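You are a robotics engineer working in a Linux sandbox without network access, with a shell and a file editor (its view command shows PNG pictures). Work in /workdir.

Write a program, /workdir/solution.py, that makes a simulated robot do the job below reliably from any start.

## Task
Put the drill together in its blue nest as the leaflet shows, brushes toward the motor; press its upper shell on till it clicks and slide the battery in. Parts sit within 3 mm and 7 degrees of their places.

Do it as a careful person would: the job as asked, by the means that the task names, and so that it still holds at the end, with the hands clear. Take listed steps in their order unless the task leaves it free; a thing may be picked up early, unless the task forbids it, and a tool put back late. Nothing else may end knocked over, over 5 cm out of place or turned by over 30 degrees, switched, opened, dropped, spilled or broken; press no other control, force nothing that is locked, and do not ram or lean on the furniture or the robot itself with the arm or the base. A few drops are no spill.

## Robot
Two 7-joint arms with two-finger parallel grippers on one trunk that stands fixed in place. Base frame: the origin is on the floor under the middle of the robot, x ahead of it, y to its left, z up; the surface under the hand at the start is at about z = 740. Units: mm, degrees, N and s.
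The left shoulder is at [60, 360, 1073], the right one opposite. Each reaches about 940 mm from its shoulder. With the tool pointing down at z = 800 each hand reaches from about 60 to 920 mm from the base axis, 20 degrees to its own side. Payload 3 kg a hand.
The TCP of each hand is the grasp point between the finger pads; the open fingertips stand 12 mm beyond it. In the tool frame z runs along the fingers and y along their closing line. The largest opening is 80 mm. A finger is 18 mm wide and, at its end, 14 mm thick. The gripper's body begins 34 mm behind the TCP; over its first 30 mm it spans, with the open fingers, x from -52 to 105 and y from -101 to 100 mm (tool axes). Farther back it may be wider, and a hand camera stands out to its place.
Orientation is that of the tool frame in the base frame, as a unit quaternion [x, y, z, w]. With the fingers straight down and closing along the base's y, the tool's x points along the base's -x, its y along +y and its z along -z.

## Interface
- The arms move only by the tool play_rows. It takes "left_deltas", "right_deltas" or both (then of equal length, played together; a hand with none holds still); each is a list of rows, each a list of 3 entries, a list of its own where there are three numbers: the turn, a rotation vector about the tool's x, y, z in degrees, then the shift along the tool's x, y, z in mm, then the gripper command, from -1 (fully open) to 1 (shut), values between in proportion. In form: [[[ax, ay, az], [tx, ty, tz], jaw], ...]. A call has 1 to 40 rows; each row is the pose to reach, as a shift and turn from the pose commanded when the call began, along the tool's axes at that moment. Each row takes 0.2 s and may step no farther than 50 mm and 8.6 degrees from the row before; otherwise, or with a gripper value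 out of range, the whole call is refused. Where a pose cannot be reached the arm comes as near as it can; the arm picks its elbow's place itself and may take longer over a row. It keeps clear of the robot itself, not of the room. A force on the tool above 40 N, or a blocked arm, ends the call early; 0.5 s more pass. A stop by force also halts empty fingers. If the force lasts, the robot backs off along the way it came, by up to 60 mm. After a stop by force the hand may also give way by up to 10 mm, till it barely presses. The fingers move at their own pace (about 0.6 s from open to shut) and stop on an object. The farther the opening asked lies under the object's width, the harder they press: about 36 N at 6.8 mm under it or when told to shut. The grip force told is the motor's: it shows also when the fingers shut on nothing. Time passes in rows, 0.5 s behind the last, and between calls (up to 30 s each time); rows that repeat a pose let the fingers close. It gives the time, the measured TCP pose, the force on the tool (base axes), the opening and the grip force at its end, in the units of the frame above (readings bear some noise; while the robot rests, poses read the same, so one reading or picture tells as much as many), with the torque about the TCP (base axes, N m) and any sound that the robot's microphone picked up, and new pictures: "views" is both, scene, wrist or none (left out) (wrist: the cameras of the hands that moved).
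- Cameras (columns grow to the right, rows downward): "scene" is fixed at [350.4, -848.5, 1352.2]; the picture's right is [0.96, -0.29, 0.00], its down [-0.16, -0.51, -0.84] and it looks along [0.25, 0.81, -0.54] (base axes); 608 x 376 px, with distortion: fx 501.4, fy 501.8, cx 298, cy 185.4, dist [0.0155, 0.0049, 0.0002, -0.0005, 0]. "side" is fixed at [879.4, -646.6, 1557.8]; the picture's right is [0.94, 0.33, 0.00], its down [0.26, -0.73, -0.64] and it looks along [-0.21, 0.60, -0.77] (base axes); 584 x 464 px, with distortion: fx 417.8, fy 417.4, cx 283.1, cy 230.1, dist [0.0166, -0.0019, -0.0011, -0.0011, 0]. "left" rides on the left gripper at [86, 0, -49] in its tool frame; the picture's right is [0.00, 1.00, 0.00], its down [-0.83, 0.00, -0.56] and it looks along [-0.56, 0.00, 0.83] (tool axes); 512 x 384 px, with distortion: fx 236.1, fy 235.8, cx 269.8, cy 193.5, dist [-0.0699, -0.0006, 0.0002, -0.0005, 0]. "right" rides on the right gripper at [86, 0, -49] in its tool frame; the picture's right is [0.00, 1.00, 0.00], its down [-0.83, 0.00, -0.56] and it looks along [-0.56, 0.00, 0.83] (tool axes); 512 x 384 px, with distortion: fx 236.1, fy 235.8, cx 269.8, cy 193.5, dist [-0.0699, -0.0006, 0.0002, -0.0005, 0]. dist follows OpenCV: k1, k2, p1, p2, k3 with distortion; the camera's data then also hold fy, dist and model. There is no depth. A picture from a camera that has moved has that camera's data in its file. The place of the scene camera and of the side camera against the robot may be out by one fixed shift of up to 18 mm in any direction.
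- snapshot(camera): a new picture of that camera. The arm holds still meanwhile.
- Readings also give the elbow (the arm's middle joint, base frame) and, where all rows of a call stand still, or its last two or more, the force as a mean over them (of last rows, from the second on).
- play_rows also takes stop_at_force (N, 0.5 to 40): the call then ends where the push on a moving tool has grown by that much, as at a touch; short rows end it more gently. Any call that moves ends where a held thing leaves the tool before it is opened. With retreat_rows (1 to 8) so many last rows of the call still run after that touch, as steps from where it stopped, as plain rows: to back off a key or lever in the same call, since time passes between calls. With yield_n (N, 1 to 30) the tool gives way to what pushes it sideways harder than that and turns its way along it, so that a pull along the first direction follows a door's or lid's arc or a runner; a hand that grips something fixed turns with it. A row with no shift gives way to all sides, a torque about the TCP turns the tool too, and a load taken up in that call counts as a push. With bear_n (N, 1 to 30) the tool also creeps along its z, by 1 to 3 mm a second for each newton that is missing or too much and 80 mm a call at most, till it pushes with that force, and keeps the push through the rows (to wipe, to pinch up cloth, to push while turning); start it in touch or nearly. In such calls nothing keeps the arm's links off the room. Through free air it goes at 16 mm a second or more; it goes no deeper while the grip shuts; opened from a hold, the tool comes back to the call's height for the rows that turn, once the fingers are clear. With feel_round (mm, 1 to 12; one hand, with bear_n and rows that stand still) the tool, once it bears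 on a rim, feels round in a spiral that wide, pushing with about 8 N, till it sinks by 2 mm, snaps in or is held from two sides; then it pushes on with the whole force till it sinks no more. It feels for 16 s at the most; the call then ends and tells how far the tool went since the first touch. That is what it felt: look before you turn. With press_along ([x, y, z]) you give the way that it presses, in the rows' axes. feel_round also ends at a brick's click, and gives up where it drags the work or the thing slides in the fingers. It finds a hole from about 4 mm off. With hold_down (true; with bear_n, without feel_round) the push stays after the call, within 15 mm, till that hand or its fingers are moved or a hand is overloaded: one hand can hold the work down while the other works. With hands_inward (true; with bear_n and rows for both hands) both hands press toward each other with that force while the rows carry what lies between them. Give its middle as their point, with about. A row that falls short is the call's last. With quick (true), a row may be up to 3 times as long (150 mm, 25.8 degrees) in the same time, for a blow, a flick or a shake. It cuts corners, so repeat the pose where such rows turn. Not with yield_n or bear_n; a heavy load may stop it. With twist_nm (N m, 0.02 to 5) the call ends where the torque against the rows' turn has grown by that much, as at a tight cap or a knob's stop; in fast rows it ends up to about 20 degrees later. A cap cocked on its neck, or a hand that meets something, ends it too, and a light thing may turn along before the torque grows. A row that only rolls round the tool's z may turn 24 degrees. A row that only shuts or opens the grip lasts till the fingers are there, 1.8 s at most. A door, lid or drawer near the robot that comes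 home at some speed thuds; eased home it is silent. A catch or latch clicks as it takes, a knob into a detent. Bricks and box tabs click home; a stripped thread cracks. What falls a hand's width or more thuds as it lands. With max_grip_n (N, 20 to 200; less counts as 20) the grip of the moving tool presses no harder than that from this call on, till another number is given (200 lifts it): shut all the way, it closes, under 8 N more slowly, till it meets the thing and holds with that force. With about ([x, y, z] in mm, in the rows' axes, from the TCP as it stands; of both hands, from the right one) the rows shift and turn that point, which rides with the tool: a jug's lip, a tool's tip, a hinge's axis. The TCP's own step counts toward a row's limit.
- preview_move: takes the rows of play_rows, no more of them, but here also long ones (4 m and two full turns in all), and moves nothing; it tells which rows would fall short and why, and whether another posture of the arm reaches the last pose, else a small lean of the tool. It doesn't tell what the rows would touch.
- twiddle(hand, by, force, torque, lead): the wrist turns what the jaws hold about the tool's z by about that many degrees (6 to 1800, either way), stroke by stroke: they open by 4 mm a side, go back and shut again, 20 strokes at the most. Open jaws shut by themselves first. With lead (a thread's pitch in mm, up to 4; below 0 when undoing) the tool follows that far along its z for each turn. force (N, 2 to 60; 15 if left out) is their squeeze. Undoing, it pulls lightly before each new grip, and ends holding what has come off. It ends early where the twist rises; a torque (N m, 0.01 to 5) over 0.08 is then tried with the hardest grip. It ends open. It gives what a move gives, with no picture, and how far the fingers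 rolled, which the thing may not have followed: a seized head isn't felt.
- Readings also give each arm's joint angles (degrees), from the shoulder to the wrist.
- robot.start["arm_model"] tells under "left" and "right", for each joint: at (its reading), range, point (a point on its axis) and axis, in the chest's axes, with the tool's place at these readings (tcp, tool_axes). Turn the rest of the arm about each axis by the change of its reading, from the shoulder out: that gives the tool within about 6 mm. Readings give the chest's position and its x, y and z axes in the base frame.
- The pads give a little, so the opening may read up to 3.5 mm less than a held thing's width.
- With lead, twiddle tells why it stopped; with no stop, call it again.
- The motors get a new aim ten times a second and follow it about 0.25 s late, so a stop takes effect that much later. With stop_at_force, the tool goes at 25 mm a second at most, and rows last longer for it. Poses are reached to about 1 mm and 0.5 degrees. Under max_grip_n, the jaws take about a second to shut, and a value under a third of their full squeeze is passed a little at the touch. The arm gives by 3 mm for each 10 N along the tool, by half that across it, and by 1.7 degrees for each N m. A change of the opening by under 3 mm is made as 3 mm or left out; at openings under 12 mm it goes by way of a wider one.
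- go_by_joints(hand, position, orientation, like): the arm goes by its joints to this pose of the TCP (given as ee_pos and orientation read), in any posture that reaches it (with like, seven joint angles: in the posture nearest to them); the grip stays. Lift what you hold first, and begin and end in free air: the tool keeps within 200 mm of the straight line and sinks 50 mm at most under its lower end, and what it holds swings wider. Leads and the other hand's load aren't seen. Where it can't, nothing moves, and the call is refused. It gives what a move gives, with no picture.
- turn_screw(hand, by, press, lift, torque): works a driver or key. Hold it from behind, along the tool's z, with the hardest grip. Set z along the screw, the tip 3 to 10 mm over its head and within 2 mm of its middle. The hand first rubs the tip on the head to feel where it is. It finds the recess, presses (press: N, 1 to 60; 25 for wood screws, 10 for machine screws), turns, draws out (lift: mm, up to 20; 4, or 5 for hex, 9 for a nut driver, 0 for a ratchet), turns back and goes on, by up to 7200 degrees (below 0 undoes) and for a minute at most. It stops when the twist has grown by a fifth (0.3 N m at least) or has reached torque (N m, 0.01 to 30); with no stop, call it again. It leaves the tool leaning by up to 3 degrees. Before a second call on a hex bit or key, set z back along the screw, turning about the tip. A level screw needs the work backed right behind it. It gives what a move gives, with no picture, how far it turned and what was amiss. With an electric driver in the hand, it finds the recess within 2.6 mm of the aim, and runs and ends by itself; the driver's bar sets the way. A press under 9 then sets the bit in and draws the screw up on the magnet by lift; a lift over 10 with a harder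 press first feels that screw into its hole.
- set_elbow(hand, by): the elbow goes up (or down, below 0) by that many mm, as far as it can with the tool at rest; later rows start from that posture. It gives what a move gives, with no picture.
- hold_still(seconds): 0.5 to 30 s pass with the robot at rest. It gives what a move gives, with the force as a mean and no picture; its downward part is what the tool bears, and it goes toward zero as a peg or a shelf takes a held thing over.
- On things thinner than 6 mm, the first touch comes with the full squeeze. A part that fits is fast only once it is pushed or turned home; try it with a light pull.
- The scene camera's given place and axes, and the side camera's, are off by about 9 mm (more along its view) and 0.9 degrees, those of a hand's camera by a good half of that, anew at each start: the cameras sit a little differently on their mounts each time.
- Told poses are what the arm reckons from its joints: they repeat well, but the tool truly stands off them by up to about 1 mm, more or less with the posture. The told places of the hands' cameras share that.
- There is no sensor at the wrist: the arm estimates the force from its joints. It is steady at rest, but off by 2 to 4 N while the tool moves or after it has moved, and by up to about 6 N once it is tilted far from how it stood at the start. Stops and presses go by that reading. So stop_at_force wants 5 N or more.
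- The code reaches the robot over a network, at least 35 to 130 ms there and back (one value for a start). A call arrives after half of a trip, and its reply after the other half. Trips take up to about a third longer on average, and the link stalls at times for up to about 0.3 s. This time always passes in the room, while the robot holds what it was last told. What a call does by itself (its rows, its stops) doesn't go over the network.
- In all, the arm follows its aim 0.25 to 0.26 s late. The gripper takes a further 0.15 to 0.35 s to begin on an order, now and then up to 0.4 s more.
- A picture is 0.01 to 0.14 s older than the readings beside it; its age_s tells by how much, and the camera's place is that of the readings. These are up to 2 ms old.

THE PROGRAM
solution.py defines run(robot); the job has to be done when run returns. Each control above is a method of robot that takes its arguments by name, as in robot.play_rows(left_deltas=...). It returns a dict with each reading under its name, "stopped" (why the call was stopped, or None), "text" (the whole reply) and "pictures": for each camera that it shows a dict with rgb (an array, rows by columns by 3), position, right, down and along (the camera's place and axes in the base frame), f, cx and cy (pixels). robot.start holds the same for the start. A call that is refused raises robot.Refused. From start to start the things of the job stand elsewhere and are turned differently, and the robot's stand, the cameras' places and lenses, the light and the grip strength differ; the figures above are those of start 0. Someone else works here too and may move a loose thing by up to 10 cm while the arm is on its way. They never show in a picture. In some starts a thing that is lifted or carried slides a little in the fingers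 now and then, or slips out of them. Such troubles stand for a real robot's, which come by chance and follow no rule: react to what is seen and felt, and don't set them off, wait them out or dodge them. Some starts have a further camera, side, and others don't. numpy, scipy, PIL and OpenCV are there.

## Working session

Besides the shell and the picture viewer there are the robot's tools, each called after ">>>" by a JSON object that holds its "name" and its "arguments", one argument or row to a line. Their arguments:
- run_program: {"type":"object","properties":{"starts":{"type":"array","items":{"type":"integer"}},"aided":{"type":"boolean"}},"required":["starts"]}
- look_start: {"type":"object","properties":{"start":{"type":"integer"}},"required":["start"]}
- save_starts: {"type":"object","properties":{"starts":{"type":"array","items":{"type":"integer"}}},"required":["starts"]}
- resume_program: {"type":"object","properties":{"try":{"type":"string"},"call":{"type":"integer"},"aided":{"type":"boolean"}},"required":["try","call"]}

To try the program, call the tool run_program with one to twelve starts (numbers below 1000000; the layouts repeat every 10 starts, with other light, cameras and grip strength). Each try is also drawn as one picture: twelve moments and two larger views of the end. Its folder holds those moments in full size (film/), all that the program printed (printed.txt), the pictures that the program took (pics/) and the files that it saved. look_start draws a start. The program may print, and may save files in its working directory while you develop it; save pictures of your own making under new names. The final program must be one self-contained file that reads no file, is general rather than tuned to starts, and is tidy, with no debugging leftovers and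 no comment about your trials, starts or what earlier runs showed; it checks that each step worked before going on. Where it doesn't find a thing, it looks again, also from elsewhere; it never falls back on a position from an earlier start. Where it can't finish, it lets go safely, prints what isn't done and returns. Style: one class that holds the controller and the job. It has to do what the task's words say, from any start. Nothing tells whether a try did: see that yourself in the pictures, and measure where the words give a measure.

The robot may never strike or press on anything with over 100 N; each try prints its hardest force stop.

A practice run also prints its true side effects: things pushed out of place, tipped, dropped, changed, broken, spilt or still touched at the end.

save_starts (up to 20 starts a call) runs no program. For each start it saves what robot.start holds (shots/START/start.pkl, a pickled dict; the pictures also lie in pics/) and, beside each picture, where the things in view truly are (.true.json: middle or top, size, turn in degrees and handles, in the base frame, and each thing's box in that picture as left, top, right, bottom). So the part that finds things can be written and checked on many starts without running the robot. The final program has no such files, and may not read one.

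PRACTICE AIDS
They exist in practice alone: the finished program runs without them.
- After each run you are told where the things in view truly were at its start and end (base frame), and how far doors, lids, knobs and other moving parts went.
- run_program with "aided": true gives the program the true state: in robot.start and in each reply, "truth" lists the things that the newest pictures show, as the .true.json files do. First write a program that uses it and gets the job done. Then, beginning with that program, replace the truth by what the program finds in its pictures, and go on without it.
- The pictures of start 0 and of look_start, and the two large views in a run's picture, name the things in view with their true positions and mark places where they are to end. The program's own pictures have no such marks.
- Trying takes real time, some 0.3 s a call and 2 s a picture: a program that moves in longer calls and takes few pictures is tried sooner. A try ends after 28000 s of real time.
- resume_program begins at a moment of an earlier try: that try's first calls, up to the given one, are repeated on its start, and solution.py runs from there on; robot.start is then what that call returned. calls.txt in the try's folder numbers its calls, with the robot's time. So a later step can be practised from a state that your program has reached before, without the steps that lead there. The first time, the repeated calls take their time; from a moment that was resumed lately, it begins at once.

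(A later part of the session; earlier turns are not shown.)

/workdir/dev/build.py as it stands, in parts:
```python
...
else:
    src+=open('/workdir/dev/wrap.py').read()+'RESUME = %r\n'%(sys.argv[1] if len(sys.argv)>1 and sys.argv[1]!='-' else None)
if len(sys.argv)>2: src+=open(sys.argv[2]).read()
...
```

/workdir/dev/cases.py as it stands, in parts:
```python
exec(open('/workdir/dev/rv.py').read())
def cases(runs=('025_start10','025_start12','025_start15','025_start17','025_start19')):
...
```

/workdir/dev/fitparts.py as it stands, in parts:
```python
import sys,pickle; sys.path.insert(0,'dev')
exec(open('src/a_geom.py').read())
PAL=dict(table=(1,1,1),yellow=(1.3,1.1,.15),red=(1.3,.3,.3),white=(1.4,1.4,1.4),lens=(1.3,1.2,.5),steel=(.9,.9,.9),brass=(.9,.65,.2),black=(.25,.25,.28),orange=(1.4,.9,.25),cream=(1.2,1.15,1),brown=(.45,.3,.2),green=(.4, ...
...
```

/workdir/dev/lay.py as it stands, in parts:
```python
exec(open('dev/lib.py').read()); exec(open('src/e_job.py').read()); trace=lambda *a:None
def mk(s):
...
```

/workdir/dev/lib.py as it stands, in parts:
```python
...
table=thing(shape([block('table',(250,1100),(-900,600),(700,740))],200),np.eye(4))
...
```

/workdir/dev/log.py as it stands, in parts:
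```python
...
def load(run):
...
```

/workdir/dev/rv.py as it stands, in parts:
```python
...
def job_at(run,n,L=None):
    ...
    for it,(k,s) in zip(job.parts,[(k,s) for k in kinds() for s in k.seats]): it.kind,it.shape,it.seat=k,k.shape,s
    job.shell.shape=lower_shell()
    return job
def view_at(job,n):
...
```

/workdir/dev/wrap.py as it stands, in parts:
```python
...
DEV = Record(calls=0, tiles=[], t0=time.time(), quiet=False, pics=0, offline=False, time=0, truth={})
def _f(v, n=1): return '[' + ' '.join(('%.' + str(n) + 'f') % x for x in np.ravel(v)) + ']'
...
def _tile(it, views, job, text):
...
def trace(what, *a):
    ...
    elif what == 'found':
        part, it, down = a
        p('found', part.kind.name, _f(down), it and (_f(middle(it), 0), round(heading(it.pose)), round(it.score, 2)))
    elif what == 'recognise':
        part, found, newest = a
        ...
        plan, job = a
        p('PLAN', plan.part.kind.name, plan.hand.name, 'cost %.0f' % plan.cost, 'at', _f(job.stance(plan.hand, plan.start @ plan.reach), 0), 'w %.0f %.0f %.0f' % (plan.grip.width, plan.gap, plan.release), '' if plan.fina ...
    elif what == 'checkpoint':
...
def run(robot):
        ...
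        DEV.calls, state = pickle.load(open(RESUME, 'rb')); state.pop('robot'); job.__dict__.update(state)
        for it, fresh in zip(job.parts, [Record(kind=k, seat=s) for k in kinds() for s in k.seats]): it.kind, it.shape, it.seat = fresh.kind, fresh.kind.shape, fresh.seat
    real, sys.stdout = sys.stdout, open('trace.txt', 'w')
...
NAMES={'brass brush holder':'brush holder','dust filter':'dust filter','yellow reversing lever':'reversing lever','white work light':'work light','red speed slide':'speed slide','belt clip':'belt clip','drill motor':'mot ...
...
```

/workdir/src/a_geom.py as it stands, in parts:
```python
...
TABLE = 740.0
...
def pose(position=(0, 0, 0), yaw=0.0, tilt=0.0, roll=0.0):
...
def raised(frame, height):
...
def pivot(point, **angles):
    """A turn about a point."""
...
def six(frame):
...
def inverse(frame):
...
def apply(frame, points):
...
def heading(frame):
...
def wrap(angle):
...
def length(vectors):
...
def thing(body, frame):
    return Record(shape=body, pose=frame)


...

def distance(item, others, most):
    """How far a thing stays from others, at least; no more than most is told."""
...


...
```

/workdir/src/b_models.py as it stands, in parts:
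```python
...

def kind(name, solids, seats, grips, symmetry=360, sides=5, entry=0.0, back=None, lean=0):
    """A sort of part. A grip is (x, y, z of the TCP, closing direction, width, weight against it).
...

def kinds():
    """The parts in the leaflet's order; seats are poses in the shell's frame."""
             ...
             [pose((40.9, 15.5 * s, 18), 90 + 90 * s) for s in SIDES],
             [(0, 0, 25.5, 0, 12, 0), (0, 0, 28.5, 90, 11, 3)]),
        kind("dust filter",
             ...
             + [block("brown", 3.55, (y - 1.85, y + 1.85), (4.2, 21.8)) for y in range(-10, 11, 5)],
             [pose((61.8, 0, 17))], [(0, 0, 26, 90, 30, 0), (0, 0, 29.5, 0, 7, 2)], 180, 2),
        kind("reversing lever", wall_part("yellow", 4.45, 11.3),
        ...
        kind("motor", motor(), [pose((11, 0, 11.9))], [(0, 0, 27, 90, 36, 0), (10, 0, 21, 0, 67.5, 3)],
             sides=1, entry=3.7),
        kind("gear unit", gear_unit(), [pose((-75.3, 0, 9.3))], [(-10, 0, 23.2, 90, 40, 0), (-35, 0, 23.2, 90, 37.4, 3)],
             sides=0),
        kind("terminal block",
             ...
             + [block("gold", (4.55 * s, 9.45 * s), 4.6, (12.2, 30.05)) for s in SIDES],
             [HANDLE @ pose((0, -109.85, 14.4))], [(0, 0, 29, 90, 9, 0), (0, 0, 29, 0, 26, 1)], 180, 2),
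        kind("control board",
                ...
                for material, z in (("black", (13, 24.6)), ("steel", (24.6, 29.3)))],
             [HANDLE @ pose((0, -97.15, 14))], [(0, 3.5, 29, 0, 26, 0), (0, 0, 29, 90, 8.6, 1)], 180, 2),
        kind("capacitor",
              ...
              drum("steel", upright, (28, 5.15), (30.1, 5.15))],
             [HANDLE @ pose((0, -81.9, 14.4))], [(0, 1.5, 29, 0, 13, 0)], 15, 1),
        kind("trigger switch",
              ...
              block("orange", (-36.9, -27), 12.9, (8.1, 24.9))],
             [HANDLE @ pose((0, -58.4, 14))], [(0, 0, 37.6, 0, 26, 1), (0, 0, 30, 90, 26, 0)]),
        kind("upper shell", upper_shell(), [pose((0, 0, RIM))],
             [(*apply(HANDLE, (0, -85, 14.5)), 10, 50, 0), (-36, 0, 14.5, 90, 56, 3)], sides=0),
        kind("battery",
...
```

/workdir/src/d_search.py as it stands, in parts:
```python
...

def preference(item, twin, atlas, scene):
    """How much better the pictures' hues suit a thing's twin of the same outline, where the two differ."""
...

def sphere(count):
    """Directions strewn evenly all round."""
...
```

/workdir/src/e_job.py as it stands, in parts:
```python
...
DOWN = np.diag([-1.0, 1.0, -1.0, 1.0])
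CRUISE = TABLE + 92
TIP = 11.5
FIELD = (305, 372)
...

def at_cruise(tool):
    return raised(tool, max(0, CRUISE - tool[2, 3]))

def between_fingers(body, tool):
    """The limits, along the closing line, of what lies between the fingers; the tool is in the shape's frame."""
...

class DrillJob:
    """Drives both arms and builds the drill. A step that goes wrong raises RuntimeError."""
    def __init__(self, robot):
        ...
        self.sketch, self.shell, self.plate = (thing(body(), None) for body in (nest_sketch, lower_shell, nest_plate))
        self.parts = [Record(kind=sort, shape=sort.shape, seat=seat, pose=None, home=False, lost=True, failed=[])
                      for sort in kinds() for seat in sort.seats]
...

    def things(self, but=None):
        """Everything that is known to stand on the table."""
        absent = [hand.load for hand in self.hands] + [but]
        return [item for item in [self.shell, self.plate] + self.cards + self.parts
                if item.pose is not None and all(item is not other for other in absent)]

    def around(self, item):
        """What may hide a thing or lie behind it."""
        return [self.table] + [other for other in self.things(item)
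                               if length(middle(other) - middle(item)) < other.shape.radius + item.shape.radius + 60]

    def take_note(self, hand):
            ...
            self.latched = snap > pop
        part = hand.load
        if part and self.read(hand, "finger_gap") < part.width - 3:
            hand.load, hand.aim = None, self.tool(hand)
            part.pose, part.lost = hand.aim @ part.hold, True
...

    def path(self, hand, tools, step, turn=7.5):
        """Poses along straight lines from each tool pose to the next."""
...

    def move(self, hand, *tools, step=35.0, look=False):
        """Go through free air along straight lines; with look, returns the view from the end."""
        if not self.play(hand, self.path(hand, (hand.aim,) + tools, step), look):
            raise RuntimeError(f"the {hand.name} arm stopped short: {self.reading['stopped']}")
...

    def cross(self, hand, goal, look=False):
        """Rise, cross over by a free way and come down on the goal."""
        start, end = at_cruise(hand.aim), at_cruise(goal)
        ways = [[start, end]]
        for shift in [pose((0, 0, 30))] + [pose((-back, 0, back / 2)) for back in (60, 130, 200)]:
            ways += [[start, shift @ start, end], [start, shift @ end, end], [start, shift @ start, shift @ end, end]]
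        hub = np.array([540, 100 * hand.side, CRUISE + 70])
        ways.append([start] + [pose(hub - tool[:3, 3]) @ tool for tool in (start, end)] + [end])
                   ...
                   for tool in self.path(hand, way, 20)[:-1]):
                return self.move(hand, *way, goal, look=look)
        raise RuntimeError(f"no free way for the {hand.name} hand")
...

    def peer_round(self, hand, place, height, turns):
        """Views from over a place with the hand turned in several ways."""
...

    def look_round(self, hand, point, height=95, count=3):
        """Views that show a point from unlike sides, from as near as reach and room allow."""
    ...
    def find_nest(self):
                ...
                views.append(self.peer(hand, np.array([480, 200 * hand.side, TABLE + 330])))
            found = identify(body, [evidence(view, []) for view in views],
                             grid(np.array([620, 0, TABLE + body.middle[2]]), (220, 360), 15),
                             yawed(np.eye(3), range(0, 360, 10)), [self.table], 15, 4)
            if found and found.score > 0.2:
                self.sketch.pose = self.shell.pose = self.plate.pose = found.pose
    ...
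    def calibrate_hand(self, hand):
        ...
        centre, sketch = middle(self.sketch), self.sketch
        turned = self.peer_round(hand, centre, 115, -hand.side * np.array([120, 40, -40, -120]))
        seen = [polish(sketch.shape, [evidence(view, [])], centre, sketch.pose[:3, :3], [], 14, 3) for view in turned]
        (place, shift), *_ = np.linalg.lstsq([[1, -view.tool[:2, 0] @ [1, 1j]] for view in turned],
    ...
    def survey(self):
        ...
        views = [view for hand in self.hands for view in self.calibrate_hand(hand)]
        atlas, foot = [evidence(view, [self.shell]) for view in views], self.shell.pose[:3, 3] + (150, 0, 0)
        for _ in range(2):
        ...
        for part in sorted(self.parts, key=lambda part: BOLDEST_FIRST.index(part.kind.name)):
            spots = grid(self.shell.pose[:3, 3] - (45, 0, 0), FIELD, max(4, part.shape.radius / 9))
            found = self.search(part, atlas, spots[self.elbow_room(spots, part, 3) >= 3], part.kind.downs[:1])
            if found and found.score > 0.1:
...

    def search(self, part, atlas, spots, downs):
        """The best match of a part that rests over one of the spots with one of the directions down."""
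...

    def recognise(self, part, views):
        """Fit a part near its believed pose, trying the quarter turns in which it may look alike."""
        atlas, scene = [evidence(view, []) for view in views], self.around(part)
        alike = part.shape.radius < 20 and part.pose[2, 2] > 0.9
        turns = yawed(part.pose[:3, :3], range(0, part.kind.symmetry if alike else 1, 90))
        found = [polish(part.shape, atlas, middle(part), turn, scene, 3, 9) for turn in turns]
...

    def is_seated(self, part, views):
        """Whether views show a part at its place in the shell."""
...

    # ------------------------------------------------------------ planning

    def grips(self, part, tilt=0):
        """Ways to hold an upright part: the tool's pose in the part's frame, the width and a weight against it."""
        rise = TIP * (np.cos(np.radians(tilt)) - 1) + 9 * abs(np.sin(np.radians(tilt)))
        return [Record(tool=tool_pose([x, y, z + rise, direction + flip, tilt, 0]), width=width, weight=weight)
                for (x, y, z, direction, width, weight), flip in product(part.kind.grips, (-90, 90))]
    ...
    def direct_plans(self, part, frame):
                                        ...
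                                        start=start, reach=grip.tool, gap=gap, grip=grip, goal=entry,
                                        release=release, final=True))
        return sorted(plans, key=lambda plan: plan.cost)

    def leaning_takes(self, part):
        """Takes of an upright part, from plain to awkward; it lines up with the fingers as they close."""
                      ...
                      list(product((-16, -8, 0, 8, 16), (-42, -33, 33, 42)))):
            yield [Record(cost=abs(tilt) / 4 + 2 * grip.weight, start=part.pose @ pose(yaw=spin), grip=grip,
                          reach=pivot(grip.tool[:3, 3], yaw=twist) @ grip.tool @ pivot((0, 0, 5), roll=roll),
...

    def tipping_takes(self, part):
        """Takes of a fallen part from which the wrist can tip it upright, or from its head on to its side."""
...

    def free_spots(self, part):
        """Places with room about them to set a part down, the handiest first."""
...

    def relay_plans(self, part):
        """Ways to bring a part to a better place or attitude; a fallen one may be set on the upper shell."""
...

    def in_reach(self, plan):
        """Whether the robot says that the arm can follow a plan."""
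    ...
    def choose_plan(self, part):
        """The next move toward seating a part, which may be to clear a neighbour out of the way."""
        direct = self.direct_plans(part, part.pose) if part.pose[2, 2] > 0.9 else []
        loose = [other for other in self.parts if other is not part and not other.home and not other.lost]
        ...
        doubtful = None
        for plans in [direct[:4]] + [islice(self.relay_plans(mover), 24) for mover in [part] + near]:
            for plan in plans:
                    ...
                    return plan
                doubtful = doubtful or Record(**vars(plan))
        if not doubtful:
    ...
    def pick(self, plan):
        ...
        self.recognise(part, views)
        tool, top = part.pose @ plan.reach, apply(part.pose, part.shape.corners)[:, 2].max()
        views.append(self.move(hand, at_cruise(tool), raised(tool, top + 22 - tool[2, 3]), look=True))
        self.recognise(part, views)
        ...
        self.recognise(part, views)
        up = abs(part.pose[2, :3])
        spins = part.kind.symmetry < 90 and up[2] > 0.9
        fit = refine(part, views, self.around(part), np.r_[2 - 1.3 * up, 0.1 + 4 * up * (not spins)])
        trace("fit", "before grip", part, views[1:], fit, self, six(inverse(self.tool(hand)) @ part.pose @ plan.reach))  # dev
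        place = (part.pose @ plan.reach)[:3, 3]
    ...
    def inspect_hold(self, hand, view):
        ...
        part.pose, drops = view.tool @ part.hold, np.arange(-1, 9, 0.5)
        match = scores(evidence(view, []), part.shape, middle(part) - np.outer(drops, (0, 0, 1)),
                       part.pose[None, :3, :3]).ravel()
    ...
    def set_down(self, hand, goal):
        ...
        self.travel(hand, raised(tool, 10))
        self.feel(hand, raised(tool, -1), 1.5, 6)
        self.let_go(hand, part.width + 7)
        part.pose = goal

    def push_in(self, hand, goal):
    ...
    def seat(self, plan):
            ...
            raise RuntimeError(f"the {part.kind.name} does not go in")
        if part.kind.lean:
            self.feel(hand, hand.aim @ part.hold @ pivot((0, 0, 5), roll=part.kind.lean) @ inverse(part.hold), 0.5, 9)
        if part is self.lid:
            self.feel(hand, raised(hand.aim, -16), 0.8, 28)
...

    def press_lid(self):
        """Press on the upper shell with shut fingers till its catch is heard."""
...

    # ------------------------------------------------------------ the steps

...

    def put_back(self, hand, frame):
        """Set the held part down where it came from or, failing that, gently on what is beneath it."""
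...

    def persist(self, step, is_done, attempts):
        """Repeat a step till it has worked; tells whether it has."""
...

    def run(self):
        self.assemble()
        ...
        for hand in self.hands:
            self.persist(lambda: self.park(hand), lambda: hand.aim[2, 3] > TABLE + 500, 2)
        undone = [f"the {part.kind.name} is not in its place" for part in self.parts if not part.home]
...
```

```bash
cd /workdir; cat /tmp/replay.txt
python3 - <<'E'
def edit(path):
    global s; s=open(path).read()
def rep(a,b,new):
    global s
    i=s.index(a); j=s.index(b,i); s=s[:i]+new+s[j:]
def sub(a,b,n=1):
    global s
    assert s.count(a)>=1 and (n==0 or s.count(a)==n),(a,s.count(a)); s=s.replace(a,b)

edit('src/a_geom.py')
sub('return Record(shape=body, pose=frame)','return Record(shape=body, pose=frame, lost=False)')
sub('''def distance(item, others, most):''','''def summit(item):
    return apply(item.pose, item.shape.corners)[:, 2].max()


def distance(item, others, most):''')
open('src/a_geom.py','w').write(s)

edit('src/b_models.py')
rep('def kind(','def kinds(','''def kind(name, solids, seats, grips, symmetry=360, axis=None, topples=True, grey_top=False, sags=False,
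         entry=0.0, back=None):
    """A sort of part. A grip is (x, y, z of the TCP, closing direction, width, weight against it).

    It looks the same after a turn by symmetry about its z, and after any turn about its axis.
    With grey_top, only the colour of an end tells its top from its foot; one that sags leans out of its place.
    The hand brings it from back, if given, else from above, to entry over its seat.
    """
    body = shape(solids)
    if body.radius > 40:
        body = shape(solids, 3)
    ways = np.array([(1, 0, 0), (0, 1, 0), (-1, 0, 0), (0, -1, 0), (0, 0, 1)] * topples, float)
    back = back or (0, 0, max(RIM + 5 - seats[0][2, 3] - entry, 14))
    return Record(name=name, shape=body, seats=seats, grips=grips, symmetry=symmetry, axis=axis, grey_top=grey_top,
                  sags=sags, downs=[np.array([0, 0, -1.0])] + [toppled(body, way) for way in ways],
                  entry=pose((0, 0, entry)), back=np.array(back, float))


''')
sub('[(0, 0, 25.5, 0, 12, 0), (0, 0, 28.5, 90, 11, 3)])','[(0, 0, 26, 0, 12, 0), (0, 0, 28.5, 90, 11, 3)], grey_top=True)')
sub('[(0, 0, 26, 90, 30, 0), (0, 0, 29.5, 0, 7, 2)], 180, 2)','[(0, 0, 27, 90, 30, 0), (0, 0, 29.5, 0, 7, 2)], 180, grey_top=True)')
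sub('lean=5','sags=True',2)
sub('sides=1, entry=3.7','axis=(1, 0, 0), topples=False, entry=3.7')
sub('''37.4, 3)],
             sides=0)''','''37.4, 3)],
             axis=(1, 0, 0), topples=False)''')
sub('[(0, 0, 29, 90, 9, 0), (0, 0, 29, 0, 26, 1)], 180, 2)','[(0, 0, 30, 90, 9, 0), (0, 0, 30, 0, 26, 1)], 180)')
sub('[(0, 3.5, 29, 0, 26, 0), (0, 0, 29, 90, 8.6, 1)], 180, 2)','[(0, 3.5, 30.5, 0, 26, 0), (0, 0, 30.5, 90, 8.6, 1)], 180)')
sub('[(0, 1.5, 29, 0, 13, 0)], 15, 1)','[(0, 1.5, 30.3, 0, 13, 0)], 15, axis=(0, 0, 1), grey_top=True)')
sub('(0, 0, 30, 90, 26, 0)','(0, 0, 30.5, 90, 26, 0)')
sub('56, 3)], sides=0)','56, 3)], topples=False)')
open('src/b_models.py','w').write(s)

edit('src/d_search.py')
rep('def preference(','def sphere(','''def head_down(item, views, scene):
    """Whether the grey end of a thing, which is its top, shows where its foot was thought to be."""
    total = 0.0
    for view, side in product(views, SIDES):
        points = apply(item.pose, grid(np.array([0, 0, (1 + side) * item.shape.middle[2]]), 2.5, 1.25))
        eye, pixels = view.pose[:3, 3], project(view, points)
        facing = side * item.pose[:3, 2] @ unit(eye - points[0])
        if facing > 0.25 and in_frame(view, pixels).all() and cast(scene + view.near, eye, points)[0].min() > 0.99:
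            colours = sample(view.image, pixels[None])[0] + 0.01
            total += side * facing * (np.percentile(1 - colours.min(1) / colours.max(1), 25) - 0.34)
    return total > 0


def unrolled(item, axis):
    """The pose of a round thing, turned about its axis till its y is level."""
    turns = item.pose[:3, :3] @ Rotation.from_rotvec(np.outer(range(360), axis), degrees=True).as_matrix()
    return centred(item.shape, middle(item), turns[(turns[:, 2] @ (1, 0, 1)).argmax()])


''')
open('src/d_search.py','w').write(s)

edit('src/e_job.py')
sub('CRUISE = TABLE + 92\n','')
rep('def at_cruise(tool):','def between_fingers','')
import re
s=re.sub(r'(?<![\w.])at_cruise\(','self.at_cruise(',s)
sub('Record(kind=sort, shape=sort.shape, seat=seat, pose=None, home=False, lost=True, failed=[])','Record(kind=sort, shape=sort.shape, seat=seat, pose=None, home=False, lost=True, tries=0,\n                             failed=[])')
sub('''    def around(self, item):''','''    def backdrop(self, part):
        """The things, other than a part, whose poses are sure."""
        return [item for item in self.things(part) if not item.lost]

    def around(self, item):''')
sub('''[other for other in self.things(item)
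''','''[other for other in self.backdrop(item)
''')
sub('''        part = hand.load
        if part and self.read(hand, "finger_gap") < part.width - 3:
''','''        part, gap = hand.load, self.read(hand, "finger_gap")
        if part and (gap < 3 or (gap < part.width - 3 and self.read(hand, "grasp_force") < 8)):
''')
sub('''    def path(self, hand''','''    def at_cruise(self, tool):
        """A tool pose, raised if need be till the hand and a load would pass over the work."""
        top = max([TABLE + 48] + [summit(part) for part in self.parts if not part.lost and not self.is_held(part)])
        lowest = min(tool[2, 3] - TIP, apply(tool, self.palm.corners)[:, 2].min() + 12)
        return raised(tool, max(0, top + 32.5 - lowest))

    def path(self, hand''')
sub('''        absent = [hand.load for hand in self.hands] + [but]
        return [item for item in [self.shell, self.plate] + self.cards + self.parts
                if item.pose is not None and all(item is not other for other in absent)]
''','''        return [item for item in [self.shell, self.plate] + self.cards + self.parts
                if item.pose is not None and item is not but and not self.is_held(item)]
''')
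sub('''    def things(self, but=None):''','''    def is_held(self, item):
        return item is self.hands[0].load or item is self.hands[1].load

    def things(self, but=None):''')
sub('''    def cross(self, hand, goal, look=False):''','''    def bypasses(self, hand, start, end):
        """Short ways by one corner that keep a load from over the open shell, the best first."""
        first, last = self.stance(hand, start), self.stance(hand, end)
        corners = np.r_[first[None, :2], grid(self.shell.pose[:3, 3] - (60, 0, 0), 200, 40)[:, :2]]
        legs = np.array([np.linspace(stance[:2], corners, 16) for stance in (first, last)])
        spots = np.insert(legs, 2, TABLE + 10, axis=-1).reshape(-1, 3)
        over = clearance(self.lid.shape, apply(inverse(self.shell.pose), spots)).reshape(legs.shape[:3]) < 25
        lengths = length(legs[:, -1] - legs[:, 0])
        for i in np.argsort((lengths * (1 + 4 * over.mean(1))).sum(0))[:25]:
            between = first + (last - first) * lengths[0, i] / (lengths[:, i].sum() + 1e-9)
            yield [start, tool_pose([*corners[i], *between[2:]]), end]

    def cross(self, hand, goal, look=False):''')
sub('ways = [[start, end]]\n','ways = list(self.bypasses(hand, start, end) if hand.load else []) + [[start, end]]\n')
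sub('hub = np.array([540, 100 * hand.side, CRUISE + 70])','hub = np.array([540, 100 * hand.side, max(start[2, 3], end[2, 3]) + 70])')
sub('return self.move(hand, *way, goal, look=look)','return self.move(hand, *way, goal, look=look)')
sub('''    def move(self, hand, *tools, step=35.0, look=False):
        """Go through free air along straight lines; with look, returns the view from the end."""
''','''    def move(self, hand, *tools, step=None, look=False):
        """Go through free air along straight lines; with look, returns the view from the end."""
        step = step or (20 if hand.load else 35)
''')
rep('    def peer_round(','    def look_round(','')
sub('''        turned = self.peer_round(hand, centre, 115, -hand.side * np.array([120, 40, -40, -120]))
        seen = [polish(sketch.shape, [evidence(view, [])], centre''','''        turned = [self.peer(hand, np.r_[centre[:2], TABLE + 115], self.easy_yaw(hand, centre) - hand.side * turn)
                  for turn in (120, 40, -40, -120)]
        seen = [polish(sketch.shape, [evidence(view)], centre''')
sub('''            found = identify(body, [evidence(view, []) for view in views],
                             grid(np.array([620, 0, TABLE + body.middle[2]]), (220, 360), 15),
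                             yawed(np.eye(3), range(0, 360, 10)), [self.table], 15, 4)
''','''            places = grid(np.array([620, 0, TABLE + body.middle[2]]), (220, 360), 15)
            found = identify(body, [evidence(view) for view in views], [(places, yawed(np.eye(3), range(0, 360, 10)))],
                             [self.table], 15, 4)
''')
sub('[evidence(view, [self.shell]) for view in views]','[evidence(view, hidden=[self.shell]) for view in views]')
sub('''FIELD, max(4, part.shape.radius / 9))
            found = self.search(part, atlas, spots[self.elbow_room(spots, part, 3) >= 3], part.kind.downs[:1])''','''FIELD, pitch_for(part))
            found = self.search(part, atlas, spots[self.elbow_room(spots, part, 3) >= 3], part.kind.downs[:1])''')
sub('''class DrillJob:''','''def pitch_for(part):
    """The spacing of places in a search for a part."""
    return max(4, part.shape.radius / 9)


def attitudes(part, down):
    """The turns to try in a search for a part that has a direction down."""
    whole = part.kind.symmetry if down[2] == -1 else 360
    return yawed(levelling(down), np.arange(0, whole, 15 if part.shape.radius > 40 else 22.5))


class DrillJob:''')
rep('    def search(self, part','    def recognise(','''    def search(self, part, atlas, spots, downs, alike=3):
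        """The best match of a part that rests over one of the spots with one of the directions down, or None."""
        body = part.shape
        trials = [(spots + (0, 0, ((body.corners - body.middle) @ down).max()), attitudes(part, down)) for down in downs]
        found = identify(body, atlas, trials, [self.table, self.shell, self.plate], pitch_for(part),
                         7 + len(downs), alike)
        trace("found", part, found)  # dev
        return found

    def footings(self, part, centre, reach):
        """Spots on the table, or on what stands on it, about a centre and within the work place."""
        spots, eye = grid(np.r_[centre[:2], TABLE], reach, pitch_for(part)), np.r_[centre[:2], TABLE + 1e4]
        spots[:, 2] += 1e4 * (1 - np.minimum(cast(self.backdrop(part), eye, spots)[0], 1))
        return spots[(abs(spots - self.shell.pose[:3, 3] + (45, 0, 0))[:, :2] < np.add(FIELD, 70)).all(1)]

    def nearer_hand(self, point):
        return min(self.hands, key=lambda hand: length(hand.shoulder - point) - 80 * (hand.aim[2, 3] < TABLE + 400))

    def guesses(self, part):
        """Where a part may be: where it was last seen, then round about, then anywhere on the table."""
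        def sightings(views, centre, reach):
            atlas = [evidence(view, self.backdrop(part), self.cards) for view in views]
            spots = self.footings(part, centre, reach)
            for _ in range(2):
                found = self.search(part, atlas, spots, part.kind.downs)
                if not found or found.score < 0.08:
                    return
                yield middle(found)
                spots = spots[length((spots - middle(found))[:, :2]) > part.shape.radius]

        if part.pose is not None:
            last = middle(part)
            yield last
            yield from sightings([self.peer(self.nearer_hand(last), np.r_[last[:2] + offset, TABLE + 160])
                                  for offset in ((-60, -70), (-60, 70), (70, 70), (70, -70))], last, 160)
        yield from sightings([view for hand in self.hands for view in self.overview(hand)], self.shell.pose[:3, 3], 480)

    def examine(self, part, point):
        """The best match of a part, in any attitude, from close views of a point; or None."""
        body, pitch, scene = part.shape, pitch_for(part), self.backdrop(part)
        views = self.look_round(self.nearer_hand(point), point, 80 + 0.6 * max(body.radius, 25))
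        atlas = [evidence(view, scene, self.cards) for view in views]
        resting = self.search(part, atlas, self.footings(part, point, 7 * pitch), part.kind.downs, 12)
        if resting and resting.score > 0.25:
            point = middle(resting)
        places = np.concatenate([grid(point + (0, 0, level * pitch), 2.1 * pitch, pitch) for level in range(-3, 4)])
        places = places[places[:, 2] > TABLE]
        found = identify(body, atlas, [(places, attitudes(part, down)) for down in sphere(60)], [self.table] + scene,
                         pitch, 10, 10, loose=True)
        trace("found", part, found)  # dev
        if resting and (not found or resting.score > found.score - 0.04):
            found = resting
        if found and part.kind.grey_top and head_down(found, views, scene):
            found.pose = found.pose @ pivot(body.middle, tilt=180)
        if found and part.kind.axis:
            found.pose = unrolled(found, part.kind.axis)
        trace("examined", part, found, views, self)  # dev
        return found

    def relocate(self, part):
        """Find a part anew, looking on till a match is beyond doubt."""
        best = Record(score=0.2, pose=None)
        for point in self.guesses(part):
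            best = max(best, self.examine(part, point) or best, key=lambda found: found.score)
            if best.score > 0.33:
                break
        if best.pose is None:
            raise RuntimeError(f"the {part.kind.name} is not to be found")
        part.pose, part.lost, part.home = best.pose, False, self.fits(part, best.pose)

''')
sub('''        atlas, scene = [evidence(view, []) for view in views], self.around(part)
        alike = part.shape.radius < 20 and part.pose[2, 2] > 0.9
''','''        scene, alike = self.around(part), part.shape.radius < 20 and is_upright(part.pose)
        atlas = [evidence(view, scene[1:]) for view in views]
''')
sub('''def pitch_for(part):''','''def is_upright(frame):
    return frame[2, 2] > np.cos(np.radians(4))


def pitch_for(part):''')
rep('    def is_seated(','    # ------------------------------------------------------------ planning','''    def fits(self, part, frame):
        """Whether a pose is that of a part in its place."""
        seat, centre = self.shell.pose @ part.seat, part.shape.middle
        turn = min(length(six(inverse(seat) @ frame @ pose(yaw=spin))[3:]) for spin in range(0, 360, part.kind.symmetry))
        return length(apply(frame, centre) - apply(seat, centre)) < 2.8 and turn < (13 if part.kind.sags else 8)

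    def is_seated(self, part, views):
        """Whether views show a part at its place in the shell."""
        part.pose = self.shell.pose @ part.seat
        seen = thing(part.shape, part.pose)
        fit = refine(seen, views, self.around(part), np.r_[2, 2, 2, 4 - 3.9 * np.array(part.kind.axis or (0, 0, 0))])
        trace("fit", "seated " + part.kind.name, seen, views, fit, self, six(inverse(part.pose) @ seen.pose))  # dev
        return fit[0] > 0.2 and self.fits(part, seen.pose)

    def verify(self, hand, part, views):
        """Make sure that a part is in its place, with a closer look if the views leave a doubt."""
        part.home = self.is_seated(part, views)
        if not part.home:
            views = self.look_round(hand, middle(part), 100)
            self.measure_shell(views)
            part.home = self.is_seated(part, views)
        if not part.home:
            part.lost = True
            raise RuntimeError(f"the {part.kind.name} does not sit in its place")

''')
sub('release=release, final=True))','release=release, final=True, base=None))')
sub('def leaning_takes(self, part):','def leaning_takes(self, part, frame):')
sub('start=part.pose @ pose(yaw=spin), grip=grip,','start=frame @ pose(yaw=spin), grip=grip,')
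rep('    def tipping_takes(','    def free_spots(','''    def loose_grips(self, part, frame):
        """Ways to hold a part in any attitude from above, the fingers closing along one of its axes."""
        body, now = part.shape, -frame[2, :3]
        for across in np.r_[np.eye(3), -np.eye(3)][np.tile(abs(now) < 0.72, 2)]:
            down, base = unit(now - across * (across @ now)), pose()
            base[:3, :3] = np.c_[np.cross(across, down), across, down]
            (left, _, top), (right, _, bottom) = np.sort(body.corners @ base[:3, :3], 0)[[0, -1]]
            for tilt, shift, bite in product((0, 12, -12, 24, -24, 35, 44), (0, -0.5, 0.5, -1, 1),
                                             {min(bite, bottom - top - 1.8) for bite in (7, 12, 0.7 * (bottom - top))}):
                tool = base @ pose(((left + right) / 2 + shift * max((right - left) / 2 - 6, 2), 0,
                                    top + bite - tip_depth(tilt)), tilt=tilt)
                low, high = between_fingers(body, tool)
                tool = tool @ pose((0, (low + high) / 2, 0))
                if high - low > 5 and distance(thing(self.palm, tool), [thing(body, pose())], 3) > 2:
                    yield Record(tool=tool, width=high - low, weight=abs(shift) + 20 / bite + abs(tilt) / 20)

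    def tipping_takes(self, part, frame):
        """Takes of a fallen part: first those from which the wrist can stand it up, then those that lay it aside."""
        def takes(downs, askew):
            for grip, down, (level, twist) in product(grips, downs, askew):
                slant, slope = (np.degrees(np.arccos(np.clip(cosine, -1, 1)))
                                for cosine in (grip.tool[:3, 2] @ down, frame[2, :3] @ grip.tool[:3, 1]))
                if slant < (80 if askew == [(0, 0)] else 50) and abs(grip.tool[:3, 1] @ down) < 0.35:
                    reach = grip.tool @ pivot((0, 0, 5), twist_angles(level * (slope - 90), twist))
                    yield Record(cost=2 * grip.weight + slant / 10, start=frame, grip=grip, reach=reach, down=down)

        grips = list(self.loose_grips(part, frame))
        yield takes(part.kind.downs[:1], [(0, 0)])
        for askew in ([(0, 0)], [(1, 0)], [(1, -18), (1, 18)], [(1, -35), (1, 35)]):
            yield takes(part.kind.downs[1:5], askew)

''')
sub('pivot((0, 0, 5), twist_angles(level * (slope - 90), twist))','pivot((0, 0, 5), roll=level * (90 - slope)) @ pose(yaw=twist)')
sub('''        rise = TIP * (np.cos(np.radians(tilt)) - 1) + 9 * abs(np.sin(np.radians(tilt)))
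''','''        rise = tip_depth(tilt) - TIP
''')
sub('''def is_upright(''','''def tip_depth(tilt):
    """How far the fingertips of a tilted tool reach below its TCP."""
    return TIP * np.cos(np.radians(tilt)) + 9 * abs(np.sin(np.radians(tilt)))


def is_upright(''')
rep('    def relay_plans(','    def in_reach(','''    def stands(self, part):
        """Flat tops of loose parts, high enough for the hand to lie over while it sets a small part down."""
        return [(apply(base.pose, spot), base)
                for base, spot in ((self.lid, (16, 0, 24)), (self.lid, (15, -60, 24)), (self.battery, (0, -17.5, 48)))
                if part.shape.radius < 35 and not base.lost and is_upright(base.pose)]

    def relay_plans(self, part, frame, batches=None):
        """Ways to bring a part from a pose to one from which the work can go on."""
        def serves(plan, goal):
            if self.access(plan.hand, part, goal @ plan.grip.tool, plan.grip.width)[0] > 5:
                return False
            if is_upright(goal):
                return any(onward.cost < 25 for onward in self.direct_plans(part, goal))
            return any(self.relay_plans(part, goal, 1))

        fallen = frame[2, 2] < 0.8
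        spots = [(spot, None) for spot in self.free_spots(part)]
        spots = spots[:3] + self.stands(part) if fallen else spots
        for takes in islice((self.tipping_takes if fallen else self.leaning_takes)(part, frame), batches):
            plans = []
            for take, hand in product(takes, self.hands):
                wide = max(take.grip.width, 2 * max(np.abs(between_fingers(part.shape, take.reach))))
                cost, gap = self.access(hand, part, take.start @ take.reach, wide)
                if gap:
                    plans.append(Record(**dict(vars(take), cost=take.cost + cost), part=part, hand=hand, gap=gap,
                                        final=False))
            for plan in sorted(plans, key=lambda plan: plan.cost)[:30 if fallen else 5]:
                turns = yawed(levelling(plan.start[:3, :3] @ plan.down) @ plan.start[:3, :3],
                              (0, 45, -45, 90, -90, 135, -135, 180))
                goals = ((standing(part.shape, spot, turn), base) for (spot, base), turn in product(spots, turns))
                for goal, base in islice((entry for entry in goals if serves(plan, entry[0])), 3):
                    yield Record(**vars(plan), goal=goal, base=base)

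''')
sub('if part.pose[2, 2] > 0.9 else []','if is_upright(part.pose) else []')
sub('islice(self.relay_plans(mover), 24)','islice(self.relay_plans(mover, mover.pose), 24)')
sub('doubtful or Record(**vars(plan))','doubtful or plan')
sub('tool, top = part.pose @ plan.reach, apply(part.pose, part.shape.corners)[:, 2].max()','tool = part.pose @ plan.reach')
sub('raised(tool, top + 22 - tool[2, 3])','raised(tool, summit(part) + 22 - tool[2, 3])')
sub('''        up = abs(part.pose[2, :3])
        spins = part.kind.symmetry < 90 and up[2] > 0.9
        fit = refine(part, views, self.around(part), np.r_[2 - 1.3 * up, 0.1 + 4 * up * (not spins)])
''','''        up, axis = abs(part.pose[2, :3]), np.array(part.kind.axis or (0, 0, 0))
        fit = refine(part, views, self.around(part), np.r_[2 - 1.3 * up, 0.1 + 4 * up * (1 - axis)])
''')
sub('scores(evidence(view, []), part.shape','scores(evidence(view), part.shape')
sub('''        self.feel(hand, raised(tool, -1), 1.5, 6)
        self.let_go(hand, part.width + 7)
        part.pose = goal
''','''        self.feel(hand, raised(tool, -3), 1.2, 6)
        self.let_go(hand, part.width + 7)
        part.pose = goal
''')
rep('        if part.kind.lean:\n','        if part is self.lid:','')
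rep('        views.append(self.overlook(hand, self.at_cruise(hover())','    def press_lid','''        self.verify(hand, part, views + [self.overlook(hand, hand.aim, middle(part))])

''')
rep('    # ------------------------------------------------------------ the steps','    def put_back(','''    def right_up(self, part):
        """Jolts leave a part that sags leaning out of the wall: tip it back with the back of a finger."""
        frame = self.shell.pose @ part.seat
        starts = [frame @ tool_pose([3, part.shape.high[1] + 19, 17 + TIP, flip, 0, 0]) for flip in (0, 180)]
        hand, start = max(product(self.hands, starts), key=lambda pair: self.slack(*pair))
        hand.gap = 0.0
        self.measure_shell([self.travel(hand, raised(start, 20), look=True)])
        start = self.shell.pose @ part.seat @ inverse(frame) @ start
        self.settle(hand, np.zeros(3), raised(start, 20)[:3, 3], 0.6)
        if self.feel(hand, raised(hand.aim, start[2, 3] - self.tool(hand)[2, 3]), 2):
            start = hand.aim
            self.feel(hand, pose(-11 * frame[:3, 1]) @ start, 0.5, 5)
            trace("note", "righted", six(inverse(frame) @ self.tool(hand)))  # dev
            self.move(hand, start, step=1)
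        self.move(hand, raised(hand.aim, 25), step=7)

    # ------------------------------------------------------------ the steps

    def advance(self, part):
        """Make one move toward seating a part."""
        if part.lost:
            self.relocate(part)
        if part.home:
            return
        for base in (self.lid, self.battery):
            if base.lost and not is_upright(part.pose):
                self.relocate(base)
        plan = self.choose_plan(part)
        trace("plan", plan, self)  # dev
        hand, plain = plan.hand, is_upright(plan.start)
        if plan.base:
            self.recognise(plan.base, self.look_round(hand, middle(plan.base), 130, 2))
        if plan.final and (part is self.lid or part is self.battery):
            views = self.look_round(hand, middle(self.shell), 115)
            self.measure_shell(views)
            for inner in self.parts[:-2] if part is self.lid else []:
                self.verify(hand, inner, views)
        try:
            self.pick(plan)
            if plan.final:
                self.seat(plan)
            else:
                self.set_down(hand, plan.goal)
                plan.part.lost = not plain
        except (RuntimeError, self.robot.Refused):
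            plan.part.failed.append((hand.name, plan.start @ plan.reach))
            if hand.load:
                self.put_back(hand, plan.start @ plan.reach @ hand.load.hold if not plan.final else plan.start)
            raise

''')
rep('    def persist(','    def run(self):','''    def attempt(self, step, *arguments):
        """Take a step; tells whether it went without a setback."""
        try:
            step(*arguments)
        except (RuntimeError, self.robot.Refused) as trouble:
            print(f"Setback: {trouble}.")
            return False
        return True

    def assemble(self):
        if not any(self.attempt(self.survey) for _ in range(2)):
            return
        while part := next((part for part in self.parts if not part.home), None):
            if not part.tries: trace("checkpoint", self)  # dev
            part.tries += 1
            if part.tries > 14:
                return
            self.attempt(self.advance, part)
            if self.lid.home and not any(self.attempt(self.press_lid) for _ in range(2)):
                return
        trace("checkpoint", self)  # dev
        for part in self.parts:
            if part.kind.sags:
                self.attempt(self.right_up, part)
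        self.attempt(self.press_lid)

''')
sub('self.persist(lambda: self.park(hand), lambda: hand.aim[2, 3] > TABLE + 500, 2)','any(self.attempt(self.park, hand) for _ in range(2))')
open('src/e_job.py','w').write(s)

edit('dev/wrap.py')
sub("""        part, it, down = a
        p('found', part.kind.name, _f(down), it and""","""        part, it = a
        p('found', part.kind.name, it and""")
sub("""    elif what == 'recognise':""","""    elif what == 'examined':
        part, it, views, job = a
        if it:
            p('EXAMINED', part.kind.name, _f(middle(it), 0), 'up', _f(it.pose[2, :3], 2), 'yaw %.0f score %.2f' % (heading(it.pose), it.score), 'truth', [(t['centre'], t['yaw'], t['tilt']) for n, t in DEV.truth.values() if NAMES.get(t['name']) == part.kind.name and n > DEV.calls - 6], 'cpu %.0f' % time.process_time())
            _tile(it, views[:2], job, 'examined')
    elif what == 'recognise':""")
sub("'w %.0f %.0f %.0f' % (plan.grip.width, plan.gap, plan.release)","'w %.0f %.0f' % (plan.grip.width, plan.gap), plan.base.kind.name if plan.base else ''")
sub("it.kind, it.shape, it.seat = fresh.kind, fresh.kind.shape, fresh.seat","it.kind, it.shape, it.seat, it.tries = fresh.kind, fresh.kind.shape, fresh.seat, 0\n        for it in [job.table, job.shell, job.plate] + job.cards: it.lost = False\n        job.survey = lambda: None")
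open('dev/wrap.py','w').write(s)
edit('dev/rv.py')
sub("    job.shell.shape=lower_shell()\n","    for it in [job.table, job.shell, job.plate] + job.cards: it.lost = False\n")
open('dev/rv.py','w').write(s)
E
python3 dev/build.py; cat dev/t20.py dev/lay.py
```

```text
ended ValueError('Non-positive determinant (left-handed or null coordinate frame) in r
024_start4 12 259
The drill is together.
024_start5 30 398
The drill is together.
024_start6 30 375
1847 lines
# plans for all layouts from the true poses
exec(open('dev/lay.py').read().split("if __name__")[0])
for s in map(int,sys.argv[1:]):
    job=mk(s); job.in_reach=lambda plan:True; out=[]; t0=time.time()
    for p in job.parts: p.lost=False
    for p in job.parts:
        txt=p.kind.name[:5]+':'
        for k in range(4):
            try: pl=job.choose_plan(p)
            except RuntimeError: txt+='NONE'; break
            st=job.stance(pl.hand,pl.start@pl.reach); tw=six(inverse(pl.grip.tool)@pl.reach)[3:]
            txt+=('' if pl.part is p else '['+pl.part.kind.name[:4]+']')+f"{pl.hand.name[0]}{pl.cost:.0f}"+(f"w{pl.grip.weight}" if pl.grip.weight else '')
            if pl.final: break
            txt+=f"(t{st[4]:.0f} r{st[5]:.0f} x{length(tw):.0f})>"; pl.part.pose=pl.goal
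        p.pose=job.shell.pose@p.seat; p.home=True; out.append(txt)
    print(s,'%.0fs'%(time.time()-t0),*out,flush=True)
exec(open('dev/lib.py').read()); exec(open('src/e_job.py').read()); trace=lambda *a:None
def mk(s):
    vs,parts,nest,leaf=data8(s); job=DrillJob(Record(start=pickle.load(open(f'shots/{s}/start.pkl','rb'))))
    job.shell.pose=job.plate.pose=nest[0].pose; n=nest[0].pose[:3,3]
    job.cards=[thing(LEAF,pose((leaf['centre'][0],leaf['centre'][1],740),leaf['yaw']+90)@pose((-96.5,0,0))),thing(LEAF,pose(n+[146,-548,0]))]
    for p in job.parts:
        q=[q for q in parts if q.kind.name==p.kind.name][0]; parts=[r for r in parts if r is not q]; p.pose=q.pose
    return job
if __name__=='__main__':
  ims=[]
  for s in range(10):
    job=mk(s); im=np.full((400,330,3),255,np.uint8); P=lambda p:np.int32(np.c_[(p[:,0]-360)*.45,(380-p[:,1])*.45]*8)
    for it in job.things():
        for pts in it.shape.solids: cv2.polylines(im,[cv2.convexHull(P(apply(it.pose,pts)))],True,(0,0,0) if not hasattr(it,'kind') else (0,0,200),1,cv2.LINE_AA,3)
        if hasattr(it,'kind'): cv2.putText(im,it.kind.name[:3],tuple(P(middle(it)[None])[0]//8+[5,-3]),0,.35,(200,0,0))
    cv2.putText(im,str(s),(5,20),0,.7,(0,0,0),2); ims.append(im)
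  sheet(ims,5)
```

```bash
cd /workdir; export OMP_NUM_THREADS=1 OPENBLAS_NUM_THREADS=1
sed -i 's/^    job.shell.pose=job.plate.pose=nest\[0\].pose;/    job.shell.pose=job.plate.pose=nest[0].pose;/' dev/lay.py
cat > dev/t23.py <<'E'
# plans for fallen parts at random places
exec(open('dev/lay.py').read().split("if __name__")[0])
def chain(job,p):
    txt=''
    for k in range(5):
        try: pl=job.choose_plan(p)
        except RuntimeError: return txt+'NONE'
        st=job.stance(pl.hand,pl.start@pl.reach); en=job.stance(pl.hand,pl.goal@pl.grip.tool)
        txt+=('' if pl.part is p else '['+pl.part.kind.name[:4]+']')+f"{pl.hand.name[0]}{pl.cost:.0f}"
        if pl.final: return txt
        txt+=f"({st[4]:.0f}>{en[4]:.0f}{pl.base.kind.name[0] if pl.base else ''}{'' if is_upright(pl.goal) else '_'}) "; pl.part.pose=pl.goal
    return txt+'LOOP'
if __name__=='__main__':
  for s in map(int,sys.argv[1:]):
    rng=np.random.default_rng(s); job=mk(s); job.in_reach=lambda plan:True; out=[]; t0=time.time()
    for p in job.parts: p.lost=False
    for p in job.parts:
        if len(p.kind.downs)>1:
            for _ in range(100):
                f=rng.uniform(0,1); c=middle(p)*(1-f)+f*apply(job.shell.pose@p.seat,(0,0,0))+rng.uniform(-40,40,3)
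                spot=job.footings(p,c,1)
                if not len(spot) or spot[0,2]>747: continue
                d=p.kind.downs[rng.choice([1,2,3,4,1,2,3,4,5]) if p.kind.symmetry!=180 else rng.choice([1,3] if 'filter' in p.kind.name else [2,4])]
                it=thing(p.shape,raised(standing(p.shape,spot[0],yawed(levelling(d),[rng.uniform(0,360)])[0]),.3))
                if p.kind.axis: it.pose=unrolled(it,p.kind.axis)
                if distance(it,[o for o in job.things(p)],3)>0: break
            p.pose=it.pose; t1=time.time(); out.append(p.kind.name[:5]+('^' if d[2]>.9 else '')+':'+chain(job,p)+' %.0fs'%(time.time()-t1))
        p.pose=job.shell.pose@p.seat; p.home=True
    print(s,*out,sep=' | ',flush=True)
E
timeout 550 python3 dev/t23.py 0 1 2 2>&1 | tail -12; cat /tmp/replay.txt | tail -4
```

```text
0 | brush:l14(-12>78b) r5 10s | brush:r15(10>12_) l15(-12>78b) r5 107s | dust :r23(-12>78b) r5 5s | rever:r13(-12>78b) l7 15s | work :l9(0>-0_) l15(-12>78b) r4 170s | speed:r13(-12>78b) r4 8s | belt :r14(-12>78b) l1 5s | termi:r7(0>0_) r20(44>-46b) l1 65s | contr:r8(0>0_) l16(-12>78b) l1 17s | capac:r13(-24>66b) l1 7s | trigg:l10(-12>78b) l7 7s | batte:r1(0>0_) l12(-24>66) r0 68s
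The drill is together.
024_start7 30 390
The drill is together.
024_start9 30 416
```

```bash
cd /workdir; export OMP_NUM_THREADS=1 OPENBLAS_NUM_THREADS=1
python3 - <<'E'
s=open('/workdir/src/e_job.py').read()
def rep(a,b,new):
    global s
    i=s.index(a); j=s.index(b,i); s=s[:i]+new+s[j:]
rep('    def relay_plans(','    def in_reach(','''    def landings(self, part, take, spots):
        """Poses, with their stands, in which a take may set a part down with the hand clear of the table."""
        turn = levelling(take.start[:3, :3] @ take.down) @ take.start[:3, :3]
        droop = (apply(take.grip.tool, self.palm.corners) @ take.down).max() - (part.shape.corners @ take.down).max()
        return ((standing(part.shape, spot, pose(yaw=yaw)[:3, :3] @ turn), base)
                for spot, base in spots if spot[2] - droop > TABLE + 6 for yaw in (0, 45, -45, 90, -90, 135, -135, 180))

    def relay_plans(self, part, frame, batches=None):
        """Ways to bring a part from a pose to one from which the work can go on."""
        def serves(plan, goal):
            if self.access(plan.hand, part, goal @ plan.grip.tool, plan.grip.width)[0] > 8:
                return False
            if is_upright(goal):
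                return any(onward.cost < 25 for onward in self.direct_plans(part, goal))
            return any(self.relay_plans(part, goal, 1))

        fallen = frame[2, 2] < 0.8
        spots = [(spot, None) for spot in self.free_spots(part)]
        spots = spots[:4] + self.stands(part) if fallen else spots
        for takes in islice((self.tipping_takes if fallen else self.leaning_takes)(part, frame), batches):
            plans = []
            for take, hand in product([take for take in takes if any(self.landings(part, take, spots))], self.hands):
                wide = max(take.grip.width, 2 * max(np.abs(between_fingers(part.shape, take.reach))))
                cost, gap = self.access(hand, part, take.start @ take.reach, wide)
                if gap:
                    plans.append(Record(**dict(vars(take), cost=take.cost + cost), part=part, hand=hand, gap=gap,
                                        final=False))
            for plan in sorted(plans, key=lambda plan: plan.cost)[:60 if fallen else 5]:
                for goal, base in islice((pair for pair in self.landings(part, plan, spots) if serves(plan, pair[0])), 3):
                    yield Record(**vars(plan), goal=goal, base=base)

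''')
open('/workdir/src/e_job.py','w').write(s)
E
(timeout 500 python3 dev/t23.py 1 > /tmp/f1.txt 2>&1 &); timeout 500 python3 -m cProfile -s cumtime dev/t23.py 0 2>&1 | head -32 | cut -c1-400; sleep 20; cat /tmp/f1.txt
```

```text
0 | brush:l14(-12>78b) r4 4s | brush:r15(10>12_) l15(-12>78b) r5 131s | dust :r23(-12>78b) r5 3s | rever:r13(-12>78b) l7 4s | work :l9(0>-0_) l15(-12>78b) r4 173s | speed:r13(-12>78b) r4 3s | belt :r14(-12>78b) l1 3s | termi:r7(0>0_) r20(44>-46b) l1 54s | contr:r8(0>0_) l16(-12>78b) l1 14s | capac:r13(-24>66b) l1 4s | trigg:l10(-12>78b) l7 5s | batte:l20(-24>66) r0 1s
         30105529 function calls (30090200 primitive calls) in 406.522 seconds

   Ordered by: cumulative time

   ncalls  tottime  percall  cumtime  percall filename:lineno(function)
    385/1    0.081    0.000  406.563  406.563 {built-in method builtins.exec}
        1    0.006    0.006  406.563  406.563 t23.py:1(<module>)
       12    0.003    0.000  397.875   33.156 t23.py:3(chain)
       28    0.002    0.000  397.830   14.208 <string>:626(choose_plan)
    42/32    0.443    0.011  394.606   12.331 <string>:593(relay_plans)
    13593    0.348    0.000  382.904    0.028 <string>:502(access)
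    19717    0.980    0.000  359.314    0.018 <string>:137(room)
    68061    7.165    0.000  353.006    0.005 <string>:198(distance)
  1222978   95.453    0.000  296.892    0.000 <string>:154(clearance)
  1223122  147.039    0.000  147.039    0.000 {method 'reduceat' of 'numpy.ufunc' objects}
  1472634    2.369    0.000   57.534    0.000 {method 'min' of 'numpy.ndarray' objects}
  1883867   55.872    0.000   55.872    0.000 {method 'reduce' of 'numpy.ufunc' objects}
  1473110    1.141    0.000   55.174    0.000 _methods.py:45(_amin)
  2638294   41.929    0.000   42.665    0.000 <string>:52(apply)
    88/66    0.003    0.000   26.090    0.395 <string>:614(<genexpr>)
  440/320    0.006    0.000   26.004    0.081 <string>:595(serves)
8218/7680    0.015    0.000   17.909    0.002 {built-in method builtins.any}
    27186    0.664    0.000   16.824    0.001 <string>:130(slack)
    27242    4.519    0.000   14.195    0.001 <string>:120(stance)
  1074444    2.624    0.000   13.269    0.000 <string>:190(middle)
   116238    6.342    0.000    8.801    0.000 <string>:20(pose)
   116951    0.623    0.000    8.757    0.000 <string>:48(inverse)
   116951    4.218    0.000    8.098    0.000 _linalg.py:557(inv)
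       28    0.015    0.001    7.418    0.265 <string>:515(direct_plans)
       46    1.629    0.035    6.730    0.146 <string>:119(shape)
    13593    0.529    0.000    6.366    0.000 <string>:147(at_cruise)
```

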